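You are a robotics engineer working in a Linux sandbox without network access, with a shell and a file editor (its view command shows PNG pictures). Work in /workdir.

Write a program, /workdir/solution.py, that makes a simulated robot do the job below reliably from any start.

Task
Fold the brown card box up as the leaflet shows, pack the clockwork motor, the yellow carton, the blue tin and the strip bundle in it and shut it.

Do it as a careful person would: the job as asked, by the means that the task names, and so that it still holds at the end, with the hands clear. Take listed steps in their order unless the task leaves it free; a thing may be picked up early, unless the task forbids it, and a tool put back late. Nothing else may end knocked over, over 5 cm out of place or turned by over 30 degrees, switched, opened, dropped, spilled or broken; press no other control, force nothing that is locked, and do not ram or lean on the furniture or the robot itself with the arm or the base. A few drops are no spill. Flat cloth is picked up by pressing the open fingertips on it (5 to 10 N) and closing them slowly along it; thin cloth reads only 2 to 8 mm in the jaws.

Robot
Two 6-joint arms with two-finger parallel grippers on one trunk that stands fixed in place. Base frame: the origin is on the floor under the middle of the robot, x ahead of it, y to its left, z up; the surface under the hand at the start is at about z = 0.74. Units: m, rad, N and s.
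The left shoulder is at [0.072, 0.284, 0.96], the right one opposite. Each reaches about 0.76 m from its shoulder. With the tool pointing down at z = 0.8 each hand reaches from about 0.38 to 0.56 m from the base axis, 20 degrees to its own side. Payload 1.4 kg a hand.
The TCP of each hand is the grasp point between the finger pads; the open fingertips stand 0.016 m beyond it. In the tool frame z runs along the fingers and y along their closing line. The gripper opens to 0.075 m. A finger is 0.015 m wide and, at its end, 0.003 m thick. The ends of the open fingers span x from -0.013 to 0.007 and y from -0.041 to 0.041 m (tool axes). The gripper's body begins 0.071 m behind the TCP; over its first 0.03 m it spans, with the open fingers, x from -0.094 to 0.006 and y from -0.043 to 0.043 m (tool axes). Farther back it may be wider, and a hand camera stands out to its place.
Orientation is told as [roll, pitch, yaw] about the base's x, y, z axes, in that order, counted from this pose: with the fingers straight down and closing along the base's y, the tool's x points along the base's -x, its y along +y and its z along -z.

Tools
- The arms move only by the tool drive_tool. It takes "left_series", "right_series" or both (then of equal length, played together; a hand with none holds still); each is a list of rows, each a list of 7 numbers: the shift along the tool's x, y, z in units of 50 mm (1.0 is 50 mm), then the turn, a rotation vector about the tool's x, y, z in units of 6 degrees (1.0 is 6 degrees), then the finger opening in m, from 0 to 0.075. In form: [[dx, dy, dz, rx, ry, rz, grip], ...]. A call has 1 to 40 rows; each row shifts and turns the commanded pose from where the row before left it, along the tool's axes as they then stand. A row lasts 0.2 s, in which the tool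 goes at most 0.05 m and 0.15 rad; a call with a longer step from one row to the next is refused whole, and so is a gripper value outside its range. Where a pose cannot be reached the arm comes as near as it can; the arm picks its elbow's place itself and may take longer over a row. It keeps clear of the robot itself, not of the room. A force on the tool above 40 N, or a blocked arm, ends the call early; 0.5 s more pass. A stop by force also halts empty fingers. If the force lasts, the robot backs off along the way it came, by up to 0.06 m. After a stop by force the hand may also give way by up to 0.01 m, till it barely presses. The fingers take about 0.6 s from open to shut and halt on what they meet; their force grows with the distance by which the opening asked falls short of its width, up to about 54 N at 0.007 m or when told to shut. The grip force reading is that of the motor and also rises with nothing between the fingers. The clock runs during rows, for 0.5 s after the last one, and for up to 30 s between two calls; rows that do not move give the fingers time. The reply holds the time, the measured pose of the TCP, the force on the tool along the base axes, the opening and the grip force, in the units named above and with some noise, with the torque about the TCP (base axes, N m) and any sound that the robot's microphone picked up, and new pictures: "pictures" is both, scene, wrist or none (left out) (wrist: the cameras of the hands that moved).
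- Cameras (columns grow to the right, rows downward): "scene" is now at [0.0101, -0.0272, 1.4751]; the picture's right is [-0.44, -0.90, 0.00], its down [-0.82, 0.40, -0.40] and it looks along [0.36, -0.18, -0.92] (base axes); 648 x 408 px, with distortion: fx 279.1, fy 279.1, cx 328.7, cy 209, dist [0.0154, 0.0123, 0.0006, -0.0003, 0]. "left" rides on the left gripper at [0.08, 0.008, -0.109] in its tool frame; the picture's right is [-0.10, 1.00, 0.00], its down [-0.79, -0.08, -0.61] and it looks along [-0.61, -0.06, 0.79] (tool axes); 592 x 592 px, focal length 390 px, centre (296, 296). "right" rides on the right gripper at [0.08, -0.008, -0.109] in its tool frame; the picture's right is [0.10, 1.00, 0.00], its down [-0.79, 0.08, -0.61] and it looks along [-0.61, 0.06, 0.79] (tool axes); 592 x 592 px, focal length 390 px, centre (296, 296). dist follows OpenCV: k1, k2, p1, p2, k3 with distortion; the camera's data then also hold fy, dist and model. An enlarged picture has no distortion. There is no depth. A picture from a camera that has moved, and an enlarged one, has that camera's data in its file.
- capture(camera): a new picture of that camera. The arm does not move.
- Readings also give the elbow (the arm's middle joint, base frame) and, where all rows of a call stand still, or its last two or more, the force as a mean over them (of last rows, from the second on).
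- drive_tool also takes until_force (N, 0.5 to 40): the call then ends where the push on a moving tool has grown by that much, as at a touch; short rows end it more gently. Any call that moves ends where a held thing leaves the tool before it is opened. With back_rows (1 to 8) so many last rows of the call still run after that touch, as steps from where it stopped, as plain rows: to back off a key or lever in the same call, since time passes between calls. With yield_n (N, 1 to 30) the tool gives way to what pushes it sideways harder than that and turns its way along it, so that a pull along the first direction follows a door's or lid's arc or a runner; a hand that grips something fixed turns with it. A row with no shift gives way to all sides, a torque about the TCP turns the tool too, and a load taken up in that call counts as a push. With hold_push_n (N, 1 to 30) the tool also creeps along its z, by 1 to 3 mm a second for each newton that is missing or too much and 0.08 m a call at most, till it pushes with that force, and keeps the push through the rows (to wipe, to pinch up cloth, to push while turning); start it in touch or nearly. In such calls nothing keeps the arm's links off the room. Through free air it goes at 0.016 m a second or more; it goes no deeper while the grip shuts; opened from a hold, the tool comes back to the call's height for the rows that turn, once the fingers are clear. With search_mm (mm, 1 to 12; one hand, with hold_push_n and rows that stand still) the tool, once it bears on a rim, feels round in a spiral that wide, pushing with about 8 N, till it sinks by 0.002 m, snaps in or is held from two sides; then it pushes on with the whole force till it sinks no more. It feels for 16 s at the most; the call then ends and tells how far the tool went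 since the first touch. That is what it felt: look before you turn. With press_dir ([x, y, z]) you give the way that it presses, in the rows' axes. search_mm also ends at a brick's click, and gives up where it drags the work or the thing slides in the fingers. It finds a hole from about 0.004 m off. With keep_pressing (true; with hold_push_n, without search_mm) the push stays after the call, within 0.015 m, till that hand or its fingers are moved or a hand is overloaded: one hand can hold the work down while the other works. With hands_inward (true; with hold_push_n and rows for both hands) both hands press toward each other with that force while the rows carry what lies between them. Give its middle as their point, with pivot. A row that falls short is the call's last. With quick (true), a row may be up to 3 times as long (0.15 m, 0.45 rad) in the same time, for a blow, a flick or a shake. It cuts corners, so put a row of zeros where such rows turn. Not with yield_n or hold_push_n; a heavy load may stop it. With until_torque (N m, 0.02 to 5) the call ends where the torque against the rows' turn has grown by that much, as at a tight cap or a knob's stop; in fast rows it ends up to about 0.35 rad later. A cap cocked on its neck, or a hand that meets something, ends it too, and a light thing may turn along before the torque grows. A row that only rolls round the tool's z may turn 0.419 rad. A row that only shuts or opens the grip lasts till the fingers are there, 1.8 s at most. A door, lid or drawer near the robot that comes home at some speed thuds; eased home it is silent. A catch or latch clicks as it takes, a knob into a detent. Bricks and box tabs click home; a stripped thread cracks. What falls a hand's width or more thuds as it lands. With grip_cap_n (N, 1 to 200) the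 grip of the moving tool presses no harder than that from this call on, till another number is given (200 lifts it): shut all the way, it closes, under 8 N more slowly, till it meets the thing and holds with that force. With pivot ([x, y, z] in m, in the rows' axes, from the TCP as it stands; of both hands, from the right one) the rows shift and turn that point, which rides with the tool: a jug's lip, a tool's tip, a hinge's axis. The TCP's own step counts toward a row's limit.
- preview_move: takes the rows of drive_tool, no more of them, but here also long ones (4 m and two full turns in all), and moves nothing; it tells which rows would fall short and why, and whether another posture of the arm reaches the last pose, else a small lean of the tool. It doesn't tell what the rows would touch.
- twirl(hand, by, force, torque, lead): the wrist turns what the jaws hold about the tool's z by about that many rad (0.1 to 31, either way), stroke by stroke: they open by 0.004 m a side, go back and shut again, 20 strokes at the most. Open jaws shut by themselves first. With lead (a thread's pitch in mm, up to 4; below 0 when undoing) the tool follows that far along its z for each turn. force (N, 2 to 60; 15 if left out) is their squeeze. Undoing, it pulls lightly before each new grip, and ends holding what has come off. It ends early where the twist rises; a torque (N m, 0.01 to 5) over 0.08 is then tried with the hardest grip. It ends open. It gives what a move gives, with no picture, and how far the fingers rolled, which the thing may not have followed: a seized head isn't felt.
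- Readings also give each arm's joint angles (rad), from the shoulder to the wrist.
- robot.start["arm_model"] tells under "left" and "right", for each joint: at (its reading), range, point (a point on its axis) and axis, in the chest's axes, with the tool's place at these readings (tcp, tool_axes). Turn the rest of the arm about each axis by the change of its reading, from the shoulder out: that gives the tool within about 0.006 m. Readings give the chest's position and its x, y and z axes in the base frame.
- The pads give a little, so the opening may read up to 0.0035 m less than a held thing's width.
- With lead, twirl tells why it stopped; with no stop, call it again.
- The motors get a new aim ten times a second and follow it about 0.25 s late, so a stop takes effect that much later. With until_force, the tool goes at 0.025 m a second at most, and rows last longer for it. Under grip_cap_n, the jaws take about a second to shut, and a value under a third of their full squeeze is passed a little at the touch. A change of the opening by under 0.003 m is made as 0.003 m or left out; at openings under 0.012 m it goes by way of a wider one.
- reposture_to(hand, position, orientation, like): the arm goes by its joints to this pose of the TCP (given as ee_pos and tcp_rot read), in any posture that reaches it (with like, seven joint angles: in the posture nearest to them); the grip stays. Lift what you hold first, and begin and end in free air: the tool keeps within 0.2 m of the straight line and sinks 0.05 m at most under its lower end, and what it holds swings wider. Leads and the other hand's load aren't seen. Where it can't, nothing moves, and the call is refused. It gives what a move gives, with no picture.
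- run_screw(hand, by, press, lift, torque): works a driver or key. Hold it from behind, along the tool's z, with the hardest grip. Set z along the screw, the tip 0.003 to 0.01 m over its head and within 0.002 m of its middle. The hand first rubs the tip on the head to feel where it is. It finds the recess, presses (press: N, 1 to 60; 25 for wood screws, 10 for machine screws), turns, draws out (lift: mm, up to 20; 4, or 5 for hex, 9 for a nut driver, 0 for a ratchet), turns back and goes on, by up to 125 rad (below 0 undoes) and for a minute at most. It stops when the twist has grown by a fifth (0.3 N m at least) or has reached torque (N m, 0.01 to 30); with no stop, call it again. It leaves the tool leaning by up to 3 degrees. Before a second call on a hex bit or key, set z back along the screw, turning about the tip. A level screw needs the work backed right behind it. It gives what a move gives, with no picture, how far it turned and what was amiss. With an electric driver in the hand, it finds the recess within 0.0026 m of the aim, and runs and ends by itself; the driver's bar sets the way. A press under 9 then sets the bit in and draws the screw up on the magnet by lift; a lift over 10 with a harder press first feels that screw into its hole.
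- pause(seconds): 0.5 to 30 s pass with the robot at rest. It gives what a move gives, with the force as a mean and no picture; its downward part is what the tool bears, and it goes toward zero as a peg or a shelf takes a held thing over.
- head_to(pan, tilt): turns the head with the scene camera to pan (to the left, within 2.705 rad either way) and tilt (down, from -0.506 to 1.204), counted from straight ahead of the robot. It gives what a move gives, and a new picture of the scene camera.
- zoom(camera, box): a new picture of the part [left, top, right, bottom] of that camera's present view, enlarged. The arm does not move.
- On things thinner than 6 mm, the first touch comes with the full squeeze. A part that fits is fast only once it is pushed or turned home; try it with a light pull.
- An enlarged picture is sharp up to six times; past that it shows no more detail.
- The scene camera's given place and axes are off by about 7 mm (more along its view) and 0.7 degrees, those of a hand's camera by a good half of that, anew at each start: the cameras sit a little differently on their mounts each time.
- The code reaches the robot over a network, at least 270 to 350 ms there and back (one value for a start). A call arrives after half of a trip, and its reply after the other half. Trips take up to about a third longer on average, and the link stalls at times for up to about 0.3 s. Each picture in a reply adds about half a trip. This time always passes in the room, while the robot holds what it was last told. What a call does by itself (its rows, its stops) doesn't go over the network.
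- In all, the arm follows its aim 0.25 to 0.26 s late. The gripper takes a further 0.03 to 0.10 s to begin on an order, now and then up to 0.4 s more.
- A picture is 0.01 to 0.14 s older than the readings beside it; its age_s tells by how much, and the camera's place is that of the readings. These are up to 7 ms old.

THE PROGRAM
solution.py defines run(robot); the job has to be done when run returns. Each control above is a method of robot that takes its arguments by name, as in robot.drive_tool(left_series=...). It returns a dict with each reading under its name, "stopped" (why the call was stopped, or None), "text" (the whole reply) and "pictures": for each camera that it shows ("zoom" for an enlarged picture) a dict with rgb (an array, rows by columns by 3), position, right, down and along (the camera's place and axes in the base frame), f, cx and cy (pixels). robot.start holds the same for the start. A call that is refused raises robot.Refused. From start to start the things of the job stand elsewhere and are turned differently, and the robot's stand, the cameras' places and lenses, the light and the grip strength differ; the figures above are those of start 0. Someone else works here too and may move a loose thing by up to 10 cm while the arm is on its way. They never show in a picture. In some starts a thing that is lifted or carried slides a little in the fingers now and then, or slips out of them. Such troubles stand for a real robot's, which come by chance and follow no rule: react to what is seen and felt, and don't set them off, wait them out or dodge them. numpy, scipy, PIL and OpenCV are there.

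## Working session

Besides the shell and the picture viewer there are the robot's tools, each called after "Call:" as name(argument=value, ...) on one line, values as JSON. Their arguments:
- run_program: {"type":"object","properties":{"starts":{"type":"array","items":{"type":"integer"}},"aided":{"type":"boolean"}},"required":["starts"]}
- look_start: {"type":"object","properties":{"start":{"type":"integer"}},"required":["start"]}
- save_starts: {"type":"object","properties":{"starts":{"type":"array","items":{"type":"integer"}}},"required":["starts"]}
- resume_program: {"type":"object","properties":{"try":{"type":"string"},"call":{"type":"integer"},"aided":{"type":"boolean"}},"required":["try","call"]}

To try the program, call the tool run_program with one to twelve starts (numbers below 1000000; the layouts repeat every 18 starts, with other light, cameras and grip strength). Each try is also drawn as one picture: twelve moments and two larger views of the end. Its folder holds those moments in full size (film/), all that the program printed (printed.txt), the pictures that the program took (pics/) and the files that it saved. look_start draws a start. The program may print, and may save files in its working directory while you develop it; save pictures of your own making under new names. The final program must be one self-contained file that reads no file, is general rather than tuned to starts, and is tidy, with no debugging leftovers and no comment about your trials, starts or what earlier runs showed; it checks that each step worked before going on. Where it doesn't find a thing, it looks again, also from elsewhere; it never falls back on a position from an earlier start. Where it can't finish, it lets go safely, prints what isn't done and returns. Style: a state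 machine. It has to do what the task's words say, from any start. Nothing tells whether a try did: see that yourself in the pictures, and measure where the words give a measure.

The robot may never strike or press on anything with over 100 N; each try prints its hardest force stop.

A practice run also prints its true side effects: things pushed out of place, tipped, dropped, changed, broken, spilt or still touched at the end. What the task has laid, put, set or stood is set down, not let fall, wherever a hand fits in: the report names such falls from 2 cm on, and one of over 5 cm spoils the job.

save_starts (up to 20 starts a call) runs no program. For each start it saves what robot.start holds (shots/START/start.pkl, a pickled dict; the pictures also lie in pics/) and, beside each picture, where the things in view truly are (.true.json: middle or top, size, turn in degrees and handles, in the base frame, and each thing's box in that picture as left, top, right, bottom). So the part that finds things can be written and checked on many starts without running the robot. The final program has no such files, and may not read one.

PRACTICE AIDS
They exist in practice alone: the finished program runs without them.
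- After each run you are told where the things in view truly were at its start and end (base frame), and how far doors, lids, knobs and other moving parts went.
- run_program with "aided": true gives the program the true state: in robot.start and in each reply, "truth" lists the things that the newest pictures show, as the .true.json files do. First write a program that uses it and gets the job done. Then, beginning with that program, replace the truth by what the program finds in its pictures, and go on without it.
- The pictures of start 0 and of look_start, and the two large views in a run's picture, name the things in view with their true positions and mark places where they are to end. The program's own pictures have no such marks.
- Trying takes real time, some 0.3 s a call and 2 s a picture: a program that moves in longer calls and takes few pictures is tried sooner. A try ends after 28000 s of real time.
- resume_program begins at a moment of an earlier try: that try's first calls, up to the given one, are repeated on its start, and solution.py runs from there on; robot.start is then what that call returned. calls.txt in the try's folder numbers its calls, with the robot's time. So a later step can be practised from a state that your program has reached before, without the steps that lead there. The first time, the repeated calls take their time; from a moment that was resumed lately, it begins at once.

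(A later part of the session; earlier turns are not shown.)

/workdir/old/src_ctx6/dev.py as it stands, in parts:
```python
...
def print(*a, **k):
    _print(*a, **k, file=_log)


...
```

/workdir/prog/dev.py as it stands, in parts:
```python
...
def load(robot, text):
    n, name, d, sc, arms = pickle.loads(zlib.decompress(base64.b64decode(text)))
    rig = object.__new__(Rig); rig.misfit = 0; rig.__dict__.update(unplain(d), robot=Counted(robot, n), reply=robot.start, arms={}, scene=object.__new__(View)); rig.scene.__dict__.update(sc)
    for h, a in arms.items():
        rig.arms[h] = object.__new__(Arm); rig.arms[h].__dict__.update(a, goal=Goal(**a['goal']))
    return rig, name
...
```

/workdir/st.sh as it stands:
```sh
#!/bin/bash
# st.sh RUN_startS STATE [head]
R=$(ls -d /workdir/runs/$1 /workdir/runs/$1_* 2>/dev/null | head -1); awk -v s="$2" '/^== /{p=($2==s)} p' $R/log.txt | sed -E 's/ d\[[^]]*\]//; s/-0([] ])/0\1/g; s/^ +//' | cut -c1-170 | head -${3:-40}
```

```bash
cd /workdir; for r in runs/07[37]*; do echo -n "$(basename $r | cut -c10-) "; for s in 4 5; do awk -v a="^== $s " -v b="^== $((s+1)) " '$0~a{f=1} $0~b{f=0} f' $r/log.txt | grep -E 'FE1[1-9][0-9]|look' | tail -n +2 | sed -E 's/ +\. [0-9]+ l\[[^]]*\]//; s/look [0-9]+ \[[^]]*\]/L/; s/\| -?[0-9]+ -?[0-9]+ -?[0-9]+ //; s/ m[0-9]+ / t/' | tr '\n' ' '; done;  awk '/^== 8 /{f=1} /^== 10 /{f=0} f' $r/log.txt | grep -E '^ +\. ' | grep -oE ' (NS|FS)[0-9]+' | sort -u | awk '{k=substr($1,1,2); if(!(k in s)){s[k]=1; printf "%s ", $1}}'; echo; done
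```

```text
18 e[5 3 4]F[-0 2 -2] NS80 NFE152   L NS98 NFE87 t e[-7 1 6]F[-1 1 -1] FS76 FFE147   L FS80 FFE85 t FS84 NS87 
20 e[6 3 2]F[-0 1 -3] NS79 NFE154   L NS77 NFE89 tNFE89 e[-6 1 7]F[-1 1 -1] FS75 FFE147   L FS80 FFE86 tFFE85 FS87 NS89 
21 e[6 4 -0]F[0 -0 -0] NS83 NFE150   L NS80 NFE87 tNS81 NFE86 e[-6 -1 6]F[-1 1 -1] FS79 FFE153   L FS82 FFE90 tFFE88 FS90 NS90 
22 e[6 3 1]F[0 1 -1] NS78 NFE157   L NS74 NFE88 tNFE90 e[-8 -0 8]F[-1 1 -1] FS79 FFE153   L FS84 FFE86 tFFE88 FS88 NS88 
24 e[4 4 3]F[-0 1 -2] NS83 NFE153   L NS80 NFE90 tNFE88 e[-7 1 5]F[-1 1 -1] FS79 FFE142   L FS84 FFE82 tFFE82 FS83 NS88 
25 e[6 4 2]F[-0 1 -2] NS79 NFE156   L NS77 NFE87 tNFE90 e[-7 1 6]F[-1 1 -1] FS79 FFE143   L FS84 FFE81 tFFE82 FS84 NS88 
26 e[5 4 2]F[-0 1 -2] NS80 NFE151   L NS80 NFE86 tNFE87 e[-8 3 8]F[-1 1 -1] FS78 FFE157   L FS81 FFE91 t FS88 NS88 
27 e[4 3 3]F[-0 2 -3] NS84 NFE145   L NS80 NFE83 tNFE83 e[-6 1 8]F[-1 1 -1] FS76 FFE157   L FS79 FFE91 t FS90 NS84 
28 e[5 3 2]F[0 1 -2] NS83 NFE153   L NS80 NFE86 tNFE88 e[-8 2 8]F[-1 1 -1] FS77 FFE160   L FS80 FFE91 t FS88 NS88 
31 
33 e[5 4 1]F[0 1 -2] NS83 NFE153   L NS78 NFE85 tNFE88 e[-8 1 7]F[-1 1 -1] FS76 FFE157   L FS82 FFE88 tFFE90 FS88 NS88 
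34 e[7 2 1]F[-0 1 -3] NS79 NFE153   L NS82 NFE88 tNFE88 e[-7 -1 4]F[-1 1 -1] FS77 FFE146   L FS82 FFE84 tFFE84 FS85 NS87 
19 e[5 3 1]F[0 1 -2] NS80 NFE153   L NS78 NFE88 tNS79 NFE88 e[-6 -1 3]F[-1 1 -1] FS76 FFE146   L FS80 FFE85 tFFE84 FS83 NS90 
29 e[4 5 2]F[0 0 -1] NS82 NFE154   L NS78 NFE88 tNFE89 e[-7 -1 5]F[-1 1 -1] FS77 FFE146   L FS81 FFE84 t FS84 NS88 
30 e[6 3 1]F[-0 1 -2] NS78 NFE154   L NS76 NFE87 tNFE89 e[-6 -1 5]F[-1 1 -1] FS77 FFE146   L FS82 FFE82 tFFE84 FS83 NS89 
32 e[6 4 1]F[-0 1 -2] NS80 NFE155   L NS78 NFE89 tNFE90 e[-6 2 7]F[-1 1 -1] FS79 FFE152   L FS83 FFE88 tFFE88 FS88 NS88 
35 e[7 2 1]F[-0 1 -2] NS80 NFE155   L NS77 NFE87 tNFE90 e[-7 2 6]F[-1 1 -1] FS77 FFE146   L FS82 FFE82 tFFE84 FS84 NS90 
36 e[5 2 2]F[-0 1 -2] NS83 NFE154   L NS79 NFE90 t e[-9 2 6]F[-1 1 -1] FS77 FFE148   L FS80 FFE86 t FS85 NS90 
39 e[7 2 -3]F[1 -0 1] NS85 NFE153   L NS80 NFE88 tNS81 NFE88 e[-7 1 5]F[-1 1 -1] FS74 FFE154   L FS78 FFE90 tFS74 FFE89 FS87 NS90 
41 e[4 4 2]F[0 1 -2] NFE152   L NS85 NFE87 tNFE87 e[-8 1 6]F[-1 1 -1] FS76 FFE150   L FS79 FFE87 tFFE86 FS88 
44 e[-3 -17 3]F[-2 9 -10] NS92 NFE132   L NS98 NFE72 tNFE76 e[-8 2 9]F[-1 2 -2] FS77 FFE160   L FS81 FFE92 t FS86 NS77 
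45 e[7 5 -1]F[0 0 -1] NS77 NFE155   L NS74 NFE89 tNFE89 e[-9 4 9]F[-1 0 -1] FS77 FFE158   L FS80 FFE92 t FS88 NS88 
49 e[5 3 2]F[-0 1 -2] NS80 NFE154   L NS78 NFE89 tNFE89 e[-8 2 8]F[-1 1 -1] FS80 FFE156   L FS84 FFE91 tFFE90 FS90 NS88 
52 e[6 2 1]F[0 1 -2] NS82 NFE155   L NS80 NFE90 tNFE89 e[-8 -0 5]F[-1 1 -1] FS78 FFE148   L FS82 FFE86 tFFE85 FS87 NS88 
```

```bash
cd /workdir && for s in 49 36 41; do awk '/^== 9 /{f=1} /^== 10 /{f=0} f' runs/077_start$s/log.txt | grep -B5 -m1 FAIL | cut -c1-170; echo; done; ./st.sh 077_start49 21 22 | cut -c1-150
```

```text
    . 273 l[-3 -72 5]e[2 6 -1]F[-0 -1 -1]o14.0 | -1 3 0 WT71 IW104
    . 274 l[-3 -74 4]e[2 2 -1]F[-0 -0 0]o8.8 | -1 3 0 IW110
    . 275 l[-7 -88 17]e[-2 3 -0]F[0 -0 0]o40.0 | -1 3 0 
    . 276 l[-9 -99 14]e[0 0 0]F[0 0 0]o40.0 r[-14 66 4]e[0 0 0]F[0 0 0] | -4 -8 -2 WT76 IW103
  # stopped in row 13 (right hand): the force on the tool passed its limit at 40 N (the readings are from after the stop); the commanded pose is now the measured one
  !FAIL fold the inner wall a move was cut short: stopped in row 13 (right hand): the force on the tool passed its limit at 40 N (the readings are from after the stop); t

    . 248 l[-1 -78 4]e[4 -1 -1]F[-1 0 -2]o15.3 | -1 1 -0 WT72 IW102
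    . 249 l[-0 -81 4]e[5 -5 -1]F[-1 1 -0]o8.4 | -1 1 -0 WT70 IW110
    . 250 l[-2 -92 13]e[3 -0 -4]F[-0 -0 1]o40.3 | -1 1 -0 
    . 251 l[-2 -122 12]e[0 0 0]F[0 0 0]o40.3 r[-8 75 -0]e[0 0 0]F[0 0 0] | 0 -41 -0 WT78 IW101
  # stopped in row 14 (right hand): the force on the tool passed its limit at 40 N (the readings are from after the stop); the commanded pose is now the measured one
  !FAIL fold the inner wall a move was cut short: stopped in row 14 (right hand): the force on the tool passed its limit at 40 N (the readings are from after the stop); t

    . 249 l[-1 -75 3]e[4 2 -2]F[-0 -1 -1]o13.1 | 1 -2 -1 WT70 IW106
    . 250 l[-1 -77 3]e[4 -1 -2]F[-0 -0 1]o8.5 | 1 -2 -1 FS88 WT72 IW109
    . 251 l[-4 -93 15]e[1 -1 -2]F[0 0 1]o40.2 | 1 -2 -1 WT74 IW105
    . 252 l[-9 -100 12]e[0 0 0]F[0 0 0]o40.2 r[-12 65 5]e[0 0 0]F[0 0 0] | -4 -10 -4 WT78 IW101
  # stopped in row 13 (right hand): the force on the tool passed its limit at 40 N (the readings are from after the stop); the commanded pose is now the measured one
  !FAIL fold the inner wall a move was cut short: stopped in row 13 (right hand): the force on the tool passed its limit at 40 N (the readings are from after the stop); t

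== 21 pack the strip bundle call 530 t1218
look 531 [403.  70. 170.] BW0 LID14 m0 | 2 -1 0 LID12
!pack right [ 171. -455.  119.] ([0.183, -0.458, 0.748], 129.0) (180, 24, -16, -22.5) -41 -32 140 room -12 -2 0.5s
~ 534 r[126 573 82]e[-1 0 1]F[1 0 -1]o45.6 | 2 -1 0 
. 536 r[127 584 12]e[0 1 2]F[0 0 -1]o45.6 | 2 -1 0 
. 537 r[128 583 11]e[1 0 1]F[0 0 0]o12.4 | 2 -1 0 
. 538 r[122 586 73]e[-5 2 -8]F[0 0 3]o12.4 | 2 -1 0 
~ 539 r[-24 -43 93]e[2 1 -5]F[0 0 1]o12.4 | 2 -1 0 
. 540 r[-22 -46 47]e[4 -1 21]F[-4 -1 -4]o12.4 | 2 -1 0 IW93
. 541 r[-23 -46 47]e[3 -2 35]F[-6 -3 -8]o12.4 | 2 -1 0 
. 542 r[-23 -46 94]e[3 -1 -4]F[-1 0 1]o12.4 | 2 -1 0 
. 543 r[-24 -46 94]e[2 -1 -4]F[0 0 1]o12.4 | 2 -1 0 
~ 544 r[123 585 93]e[-4 2 -3]F[0 0 0]o12.4 | 2 -1 0 
. 545 r[124 586 24]e[-3 2 2]F[1 0 -1]o12.8 | 2 -1 0 
. 546 r[127 585 12]e[0 1 3]F[0 0 -3]o12.4 | 2 -1 0 
. 547 r[127 584 11]e[0 1 1]F[0 0 -1]o22.4 | 2 -1 0 
. 548 r[126 582 99]e[0 -2 -2]F[0 0 1]o22.4 | 2 -1 0 
!FAIL pack the strip bundle the thing has met something on its way down
. 549 l[120 -273 288]e[0 1 1]F[0 0 0]o75.2 r[126 581 99]e[0 0 1]F[0 0 0]o42.4 | 2 -1 0 
choose withdraw [0.06, 0.02, 0] 5 0.0s
. 550 r[97 586 170]e[0 0 -1]F[0 0 0]o42.4 | 2 -1 0 
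~ 551 r[-13 515 289]e[2 0 -1]F[0 0 0]o42.4 | 2 -1 0 
```

```bash
cd /workdir && for s in 19 30; do ./st.sh 077_start$s 18 40 | grep -vE '^s |choose' | cut -c1-170 | head -24; done; grep -l "left the tool" runs/07[37]*/log.txt | wc -l; for r in runs/0[67]*; do awk '/^== 18 /{f=1} /^== 22 /{f=0} f' $r/log.txt | grep -E "FAIL" | sed "s|^|$(basename $r)|" | cut -c1-150; done
```

```text
== 18 pack the clockwork motor call 443 t1064
look 444 [432.  38. 170.] BW8 LID6 m0 | -1 0 1 LID10
pack right [ 620. -381.   80.] ([0.619, -0.383, 0.751], -99.0) (0, -8, -16, 0) 42 39 190 room 46 8 1.2s
~ 447 r[-260 381 78]e[0 0 1]F[-1 0 0]o72.0 | -1 0 1 
. 449 r[-255 383 10]e[-1 -1 3]F[0 0 -1]o72.0 | -1 0 1 
. 450 r[-255 384 7]e[-1 0 1]F[0 0 0]o43.6 | -1 0 1 
stop ['right'] stopped in row 4 (right hand): the held thing left the tool;
. 451 r[-253 384 61]e[0 0 0]F[0 0 0]o14.0 | -1 0 1 
# stopped in row 4 (right hand): the held thing left the tool; the commanded pose is now the measured one
. 452 r[-253 384 61]e[0 0 0]F[0 0 0] | -1 0 1 
!FAIL pack the clockwork motor a move was cut short: stopped in row 4 (right hand): the held thing left the tool; the commanded pose is now the measured one
. 453 l[156 -300 288]e[0 0 0]F[0 0 0]o54.7 r[-253 384 61]e[0 0 0]F[0 0 0] | -1 0 1 
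. 454 r[-236 392 135]e[1 0 -4]F[0 0 1] | -1 0 1 
~ 455 r[14 489 292]e[-3 1 2]F[0 0 -1] | -1 0 1 
look 457 [432.  38. 170.] BW8 LID6 m0 | -1 0 1 LID10
pack right [ 614. -380.   80.] ([0.613, -0.383, 0.751], -100.0) (0, -8, -16, 0) 42 39 190 room 40 8 1.2s
~ 460 r[-254 382 75]e[0 0 -2]F[0 0 1]o74.5 | -1 0 1 
. 462 r[-248 384 10]e[0 -1 3]F[0 0 -1]o74.5 | -1 0 1 
stop ['right'] stopped in row 4 (right hand): the held thing left the tool;
. 464 r[-252 385 15]e[-4 0 8]F[-1 0 -2] | -1 0 1 
. 465 r[-245 387 70]e[3 2 -7]F[1 0 1] | -1 0 1 
. 466 r[-245 387 70]e[3 2 -7]F[1 0 2] | -1 0 1 
!FAIL pack the clockwork motor the jaws did not get the clockwork motor
. 467 l[156 -300 288]e[0 0 0]F[0 0 0]o74.9 r[-244 387 68]e[0 1 -2]F[0 0 1] | -1 0 1 
== 18 pack the clockwork motor call 394 t932
look 395 [432.  32. 169.] BW8 LID5 m0 | 1 -1 0 LID8
pack right [ 649. -410.  164.] ([0.651, -0.41, 0.751], -14.0) (180, -32, 0, 0) 41 -26 0 room 42 10 0.5s
~ 398 r[-298 394 79]e[0 2 3]F[-1 0 -1]o72.0 | 1 -1 0 
. 400 r[-298 395 10]e[0 2 4]F[0 0 -1]o72.0 | 1 -1 0 
. 401 r[-296 394 5]e[1 1 -1]F[0 0 0] | 1 -1 0 
. 402 r[-297 392 71]e[1 -1 -5]F[1 0 1] | 1 -1 0 
. 403 r[-297 393 71]e[0 -1 -5]F[1 0 1] | 1 -1 0 
!FAIL pack the clockwork motor the jaws did not get the clockwork motor
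. 404 l[161 -293 290]e[0 0 0]F[0 0 0]o54.7 r[-297 393 71]e[0 0 0]F[0 0 0] | 1 -1 0 
. 405 r[-266 391 140]e[0 0 -2]F[1 0 1] | 1 -1 0 
~ 406 r[9 485 292]e[-1 2 2]F[0 0 -1] | 1 -1 0 
look 408 [432.  32. 169.] BW8 LID5 m0 | 1 -1 0 LID8
pack right [ 676. -477.  173.] ([0.678, -0.477, 0.751], -5.0) (180, -40, 0, -10.0) 41 -26 0 room 23 10 0.7s
~ 411 r[-342 451 78]e[4 -1 1]F[0 0 -1]o74.0 | 1 -1 0 
. 413 r[-342 452 10]e[0 0 4]F[-1 0 -1]o74.0 | 1 -1 0 
. 414 r[-342 452 6]e[1 0 0]F[0 0 0]o41.9 | 1 -1 0 
stop ['right'] stopped in row 4 (right hand): the held thing left the tool;
. 415 r[-343 451 76]e[0 0 0]F[0 0 0]o13.3 | 1 -1 0 
# stopped in row 4 (right hand): the held thing left the tool; the commanded pose is now the measured one
. 416 r[-342 451 73]e[1 0 -3]F[1 0 1] | 1 -1 0 
!FAIL pack the clockwork motor a move was cut short: stopped in row 4 (right hand): the held thing left the tool; the commanded pose is now the measured one
. 417 l[161 -293 290]e[0 0 0]F[0 0 0]o74.7 r[-342 452 72]e[0 1 -1]F[1 0 0] | 1 -1 0 
. 418 r[-304 455 134]e[-1 0 -5]F[1 0 1] | 1 -1 0 
19
065_start5  !FAIL pack the blue tin the jaws did not get the blue tin
073_start26  !FAIL pack the clockwork motor the jaws did not get the clockwork motor
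073_start28  !FAIL pack the clockwork motor the jaws did not get the clockwork motor
073_start34  !FAIL pack the strip bundle a move was cut short: out of reach
073_start34  !FAIL pack the strip bundle a move was cut short: out of reach
073_start34  !FAIL pack the strip bundle a move was cut short: out of reach
073_start34  !FAIL pack the strip bundle a move was cut short: out of reach
073_start34  !FAIL pack the strip bundle a move was cut short: out of reach
077_start19  !FAIL pack the clockwork motor a move was cut short: stopped in row 4 (right hand): the held thing left the tool; the commanded pose is n
077_start19  !FAIL pack the clockwork motor the jaws did not get the clockwork motor
077_start19  !FAIL pack the clockwork motor the jaws did not get the clockwork motor
077_start30  !FAIL pack the clockwork motor the jaws did not get the clockwork motor
077_start30  !FAIL pack the clockwork motor a move was cut short: stopped in row 4 (right hand): the held thing left the tool; the commanded pose is n
077_start49  !FAIL pack the strip bundle the thing has met something on its way down
077_start49  !FAIL pack the strip bundle the thing has met something on its way down
077_start49  !FAIL pack the strip bundle the thing has met something on its way down
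077_start49  !FAIL pack the strip bundle the thing has met something on its way down
077_start49  !FAIL pack the strip bundle the thing has met something on its way down
```

```bash
cd /workdir && for s in 19 30; do ./st.sh 077_start$s 18 80 | grep -vE '^s |choose|^#|^look' | cut -c1-110 | tail -n +22 | grep -vE '^. [0-9]+ l'; done; for r in runs/07[37]*; do awk '/^== 18 /{f=1} /^== 19 /{f=0} f' $r/log.txt | grep -A3 -m1 " pack [lr]" | sed -n '1p;4p' | sed -E 's/\| .*//; s/ room.*//; s/.*\]o/ o/' | tr '\n' ' '| sed "s|^ *|$(basename $r | cut -c10-) |"; echo; done; python3 - <<'EOF'
import json,glob
f=sorted(glob.glob('/workdir/shots/1/pics/*scene.true.json')+glob.glob('/workdir/shots/1/*scene.true.json'))
print(f)
for t in json.load(open(f[0])) if isinstance(json.load(open(f[0])),list) else json.load(open(f[0])).get('things'):
    if 'box' not in t['name']: print(t)
EOF
```

```text
. 468 r[-227 396 142]e[2 2 -6]F[1 0 1] | -1 0 1 
~ 469 r[15 490 289]e[-2 2 -1]F[0 0 0] | -1 0 1 
pack right [ 637. -385.   82.] ([0.636, -0.388, 0.751], -98.0) (0, -8, -16, 0) 42 39 190 room 34 8 1.1s
~ 474 r[-275 384 79]e[3 2 2]F[0 0 -1]o74.2 | -1 0 1 
. 476 r[-271 385 12]e[-1 0 5]F[-1 0 -1]o74.2 | -1 0 1 
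. 477 r[-274 385 15]e[-3 0 8]F[-1 0 -2] | -1 0 1 
. 478 r[-270 385 73]e[1 0 -4]F[0 0 1] | -1 0 1 
. 479 r[-270 385 73]e[1 0 -4]F[0 0 1] | -1 0 1 
!FAIL pack the clockwork motor the jaws did not get the clockwork motor
. 481 r[-254 394 145]e[0 0 -5]F[1 0 1] | -1 0 1 
~ 482 r[14 488 290]e[-2 0 0]F[0 0 0] | -1 0 1 
pack right [ 659. -389.   82.] ([0.658, -0.391, 0.751], -97.0) (270, -32, 8, 0) 41 34 0 room 33 6 0.7s
~ 487 r[-298 381 77]e[1 2 1]F[0 0 0]o74.9 | -1 0 1 
. 489 r[-287 378 8]e[0 2 2]F[0 0 -1]o74.9 | -1 0 1 
. 490 r[-287 378 6]e[0 2 0]F[0 0 0]o64.4 | -1 0 1 
. 491 r[-280 375 65]e[7 -1 -11]F[0 0 2]o64.4 | -1 0 1 
~ 492 r[44 40 86]e[3 5 -8]F[0 0 2]o64.4 | -1 0 1 
. 493 r[45 39 17]e[3 4 -4]F[0 0 1]o64.4 | -1 0 1 
. 494 r[43 35 15]e[2 0 8]F[0 -2 -4]o64.1 | -1 0 1 
. 495 r[40 32 15]e[-2 -2 6]F[0 -1 -2]o74.2 | -1 0 1 
. 496 r[42 36 95]e[0 1 -4]F[0 1 1]o74.2 | -1 0 1 
~ 497 r[15 488 286]e[-1 0 -4]F[1 0 2]o74.2 | -1 0 1 
~ 419 r[8 485 287]e[-1 3 -3]F[1 0 2] | 1 -1 0 
pack right [ 674. -477.  167.] ([0.676, -0.477, 0.751], -11.0) (180, -40, 0, -10.0) 41 -26 0 room 23 10 0.8s
~ 424 r[-343 452 77]e[1 -1 0]F[0 0 0]o73.8 | 1 -1 0 
. 426 r[-340 452 10]e[1 0 3]F[-1 0 -1]o73.8 | 1 -1 0 
. 427 r[-338 452 5]e[3 0 -2]F[0 0 0]o41.9 | 1 -1 0 
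. 428 r[-334 451 60]e[8 -1 -16]F[1 0 2]o41.9 | 1 -1 0 
~ 429 r[35 -25 83]e[4 1 -12]F[0 0 3]o41.9 | 1 -1 0 
. 430 r[36 -23 16]e[5 3 -5]F[0 0 1]o41.9 | 1 -1 0 
. 431 r[34 -27 12]e[3 -1 5]F[-1 0 -3]o41.9 | 1 -1 0 
. 432 r[32 -27 12]e[0 -1 3]F[-1 0 -1]o51.7 | 1 -2 0 
. 433 r[33 -24 95]e[2 2 -5]F[0 0 1]o51.7 | 1 -2 0 
~ 434 r[6 483 287]e[-3 0 -3]F[1 0 2]o51.7 | 1 -2 0 
18 pack right [ 271. -536.   14.] ([0.271, -0.538, 0.751], 14.0) (0, 8, 0) -31 40 270  o41.8  
20 pack right [ 650. -472.   59.] ([0.658, -0.474, 0.751], 61.0) (270, -32, 0) 40 -30 30  o63.8  
21 pack right [ 519. -585.  121.] ([0.515, -0.587, 0.751], 120.0) (180, -16, 0) -31 40 90  o41.8  
22 pack right [ 409. -361.   -3.] ([0.402, -0.365, 0.751], 177.0) (0, 0, 0) -31 40 270  o41.8  
24 pack right [ 492. -607.  142.] ([0.495, -0.612, 0.751], 144.0) (180, -16, 0) -39 36 75  o41.9  
25 pack right [ 604. -426.   18.] ([0.606, -0.429, 0.751], 19.0) (0, -24, 0) -42 -27 180  o41.8  
26 pack right [ 421. -524.   76.] ([0.425, -0.527, 0.751], 76.0) (0, 0, 0) -31 40 270     . 429 r[-189 538 3]e[1 1 -1]F[0 -0 0]  
27 pack right [ 545. -391.   80.] ([0.542, -0.395, 0.751], -101.0) (0, 0, 0) 39 36 255  o42.1  
28 pack right [ 594. -451.   60.] ([0.601, -0.448, 0.751], 62.0) (180, 0, 8) 39 36 75     . 397 r[-322 377 4]e[1 1 0]F[-0 -0 -0]  

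33 pack right [ 453. -362.   88.] ([0.451, -0.363, 0.751], 87.0) (0, 0, 0) -31 40 270  o42.1  
34 pack right [ 300. -469.  160.] ([0.311, -0.465, 0.751], -18.0) (180, 0, 0) -31 40 90  o41.8  
19 pack right [ 620. -381.   80.] ([0.619, -0.383, 0.751], -99.0) (0, -8, -16, 0) 42 39 190  o43.6  
29 pack right [ 631. -529.  134.] ([0.604, -0.539, 0.751], 133.0) (180, -32, 8, 0) 41 -26 0  o73.5  
30 pack right [ 649. -410.  164.] ([0.651, -0.41, 0.751], -14.0) (180, -32, 0, 0) 41 -26 0     . 401 r[-296 394 5]e[1 1 -1]F[0 -0 0]  
32 pack right [ 663. -445.   59.] ([0.66, -0.449, 0.751], 59.0) (180, 24, 16, 10.0) 41 -26 0  o43.5  
35 pack right [ 417. -520.   10.] ([0.417, -0.52, 0.751], -170.0) (0, 0, 0, 0) 41 -31 170  o41.8  
36 pack right [ 266. -539.   14.] ([0.271, -0.538, 0.751], 14.0) (0, 16, 0, 0) 41 34 180  o41.8  
39 pack right [ 523. -587.  120.] ([0.515, -0.587, 0.751], 120.0) (180, -24, 0, 0) 41 34 0  o71.8  
41 pack right [ 653. -321.  171.] ([0.646, -0.328, 0.751], 173.0) (180, -32, 0, 0) 41 -26 0  o41.9  

45 pack right [ 546. -387.   80.] ([0.542, -0.395, 0.751], -101.0) (0, 0, 0, 0) 41 34 180  o42.0  
49 pack right [ 263. -442.  148.] ([0.274, -0.438, 0.751], -30.0) (180, 8, 0, -10.0) 41 34 0  o42.0  
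52 pack right [ 299. -470.  160.] ([0.311, -0.465, 0.751], -18.0) (180, 0, 0, 0) 41 34 0  o41.9  
['/workdir/shots/1/pics/000_scene.true.json']
{'name': 'clockwork motor', 'centre': [0.62, -0.383, 0.751], 'size': [0.064, 0.042, 0.022], 'yaw': -99.0, 'tilt': 0, 'foot_top_z': [0.74, 0.762], 'box': [465, 178, 486, 190]}
{'name': 'yellow carton', 'centre': [0.379, 0.463, 0.751], 'size': [0.062, 0.042, 0.022], 'yaw': 79.0, 'tilt': 0, 'foot_top_z': [0.74, 0.762], 'box': [165, 208, 196, 230]}
{'name': 'blue tin', 'centre': [0.398, 0.375, 0.751], 'size': [0.047, 0.047, 0.022], 'yaw': 35.0, 'tilt': 0, 'foot_top_z': [0.74, 0.762], 'box': [203, 208, 223, 226]}
{'name': 'strip bundle', 'centre': [0.5, -0.328, 0.748], 'size': [0.089, 0.013, 0.017], 'yaw': -72.0, 'tilt': 0, 'foot_top_z': [0.74, 0.757], 'box': [448, 207, 480, 218]}
```

```bash
cd /workdir && ./st.sh 077_start35 22 40 | cut -c1-150; for r in runs/077*; do echo -n "$(basename $r | cut -c10-) "; awk '/^== 22 /{f=1} /^== 23 /{f=0} f' $r/log.txt | grep -E '^ +\. [0-9]+ l.* r\[' | sed -n '5p;6p' | sed -E 's/.* r\[/r[/' | tr '\n' ' '; awk '/^== 23 /{f=1} f' $r/log.txt | grep -E '^ +\. ' | sed -n 2p | sed -E 's/.* r\[/r[/' | tr '\n' ' '; echo; done
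```

```text
== 22 shut the lid call 472 t1086
look 473 [432.  32. 171.] BW0 LID16 m0 | 2 0 0 LID10
choose make_room [12, 0] 33 0.1s
choose arrange [12, 0] 33 0.0s
choose arrange [12] 34 0.0s
~ 474 l[-4 -106 93]e[0 -2 2]F[0 1 -1] | 2 0 0 
. 475 l[-6 -107 16]e[-1 -3 3]F[0 1 -1] | 2 0 0 
. 477 l[-3 -87 2]e[1 -4 1]F[-1 2 -13] | 2 0 0 
~ 478 r[-7 337 123]e[-2 2 1]F[0 -1 -1] | 2 0 0 
. 479 r[-6 323 11]e[-1 3 1]F[0 -2 -1] | 2 0 0 
. 481 r[-1 80 51]e[-1 -5 3]F[0 -3 1] | 2 -3 0 NBE90 BW90 LID16
. 482 r[3 153 90]e[3 -1 -2]F[0 1 1] | 2 -3 0 NBE86 BW46
. 483 r[5 7 92]e[5 8 -12]F[0 -1 -1] | 2 -3 0 NBE90 BW90 LID65
. 484 l[-2 -103 66]e[3 2 -3]F[0 -1 1] | 2 -3 0 
. 485 l[-4 -93 103]e[1 -3 -1]F[0 1 0] r[5 7 93]e[5 8 -11]F[0 -1 -1] | 2 -3 0 
. 486 l[-8 -63 94]e[-2 -3 5]F[0 3 -2] | 2 -3 0 FBE90 BW86 LID72 FL104
. 487 l[-8 -66 77]e[-2 -4 0]F[0 3 0] r[6 3 84]e[6 10 -6]F[0 -2 -3] | 2 -3 0 LID77 FL111
. 488 l[-6 -70 66]e[0 -3 -3]F[0 2 1] r[6 0 76]e[6 11 -2]F[-1 -3 -5] | 2 -3 0 LID83 FL106
. 489 l[-2 -119 95]e[3 1 -6]F[0 -1 2] r[5 -5 60]e[5 8 -7]F[0 -1 -3] | 2 -3 0 BW90 LID92 FL88
. 490 l[-4 -170 128]e[0 0 -3]F[0 0 1] r[5 -6 59]e[5 8 -1]F[-1 -2 -7] | 2 -3 0 
. 491 r[3 -15 148]e[3 -2 -3]F[0 1 1] | 2 -3 0 BW88
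~ 492 r[21 482 289]e[-3 -1 -1]F[0 0 1] | 2 -3 0 
s r 3 0 -1 -> 1 -1 -1
~ 494 l[151 -295 290]e[-2 -1 0]F[0 0 0] | 2 -3 0 
s l 2 0 0 -> 1 0 0
look 496 [431.  34. 170.] BW92 LID91 m0 | 1 -1 1 LID92
19 r[3 -6 53]e[3 8 -8]F[0 -0 -5] | -0 -7 1 LID92 FL88 r[4 -33 52]e[4 7 -7]F[0 -0 -6] | -0 -0 0 LID94 FL86 
29 r[3 -2 77]e[3 11 16]F[-1 -4 -14] | 1 -7 0  r[4 1 95]e[4 2 -9]F[0 -1 -1] | 2 -6 0  r[-2 -41 88]e[-2 -2 29]F[-1 -3 -15] | 2 -1 1  
30 r[3 -3 58]e[3 11 -2]F[-1 -2 -8] | 1 -4 0  r[3 -37 58]e[3 3 -1]F[-0 -0 -7] | 1 -1 0 LID95 FL85 
32 r[3 -3 57]e[3 10 -3]F[-0 -2 -7] | 1 -6 0 LID92 FL88 r[3 -36 57]e[3 3 -2]F[-0 -0 -7] | 1 -1 0 LID95 FL85 
35 r[5 -6 59]e[5 8 -1]F[-1 -2 -7] | 2 -3 0  r[1 -38 58]e[1 1 -1]F[-0 -0 -7] | 2 -1 1 LID94 FL86 
36 r[1 -6 54]e[1 7 -6]F[0 -1 -5] | -3 -6 1 LID92 FL88 r[3 -35 53]e[3 5 -6]F[-0 -0 -6] | -1 1 -0 LID95 FL85 
39 r[3 -3 71]e[3 10 11]F[-1 -4 -11] | 0 -9 1 NBE98 r[4 2 95]e[4 3 -9]F[0 -1 -1] | -0 -4 -0  
41 r[2 -6 55]e[2 7 -6]F[-0 -1 -6] | 1 -10 1 LID92 FL88 r[3 -34 56]e[3 5 -4]F[-0 -1 -7] | 1 -1 0 LID94 FL85 
44 
45 r[2 -8 58]e[2 5 -3]F[-0 -1 -6] | 1 -5 1 NBE93 BW90 r[2 -38 59]e[2 1 -1]F[-0 -0 -7] | 1 1 1 LID94 FL86 
49 
52 r[4 -3 57]e[4 11 -4]F[-0 -2 -7] | 3 -4 1  r[3 -37 56]e[3 2 -3]F[-0 -0 -7] | 3 0 0 LID95 FL85 
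```

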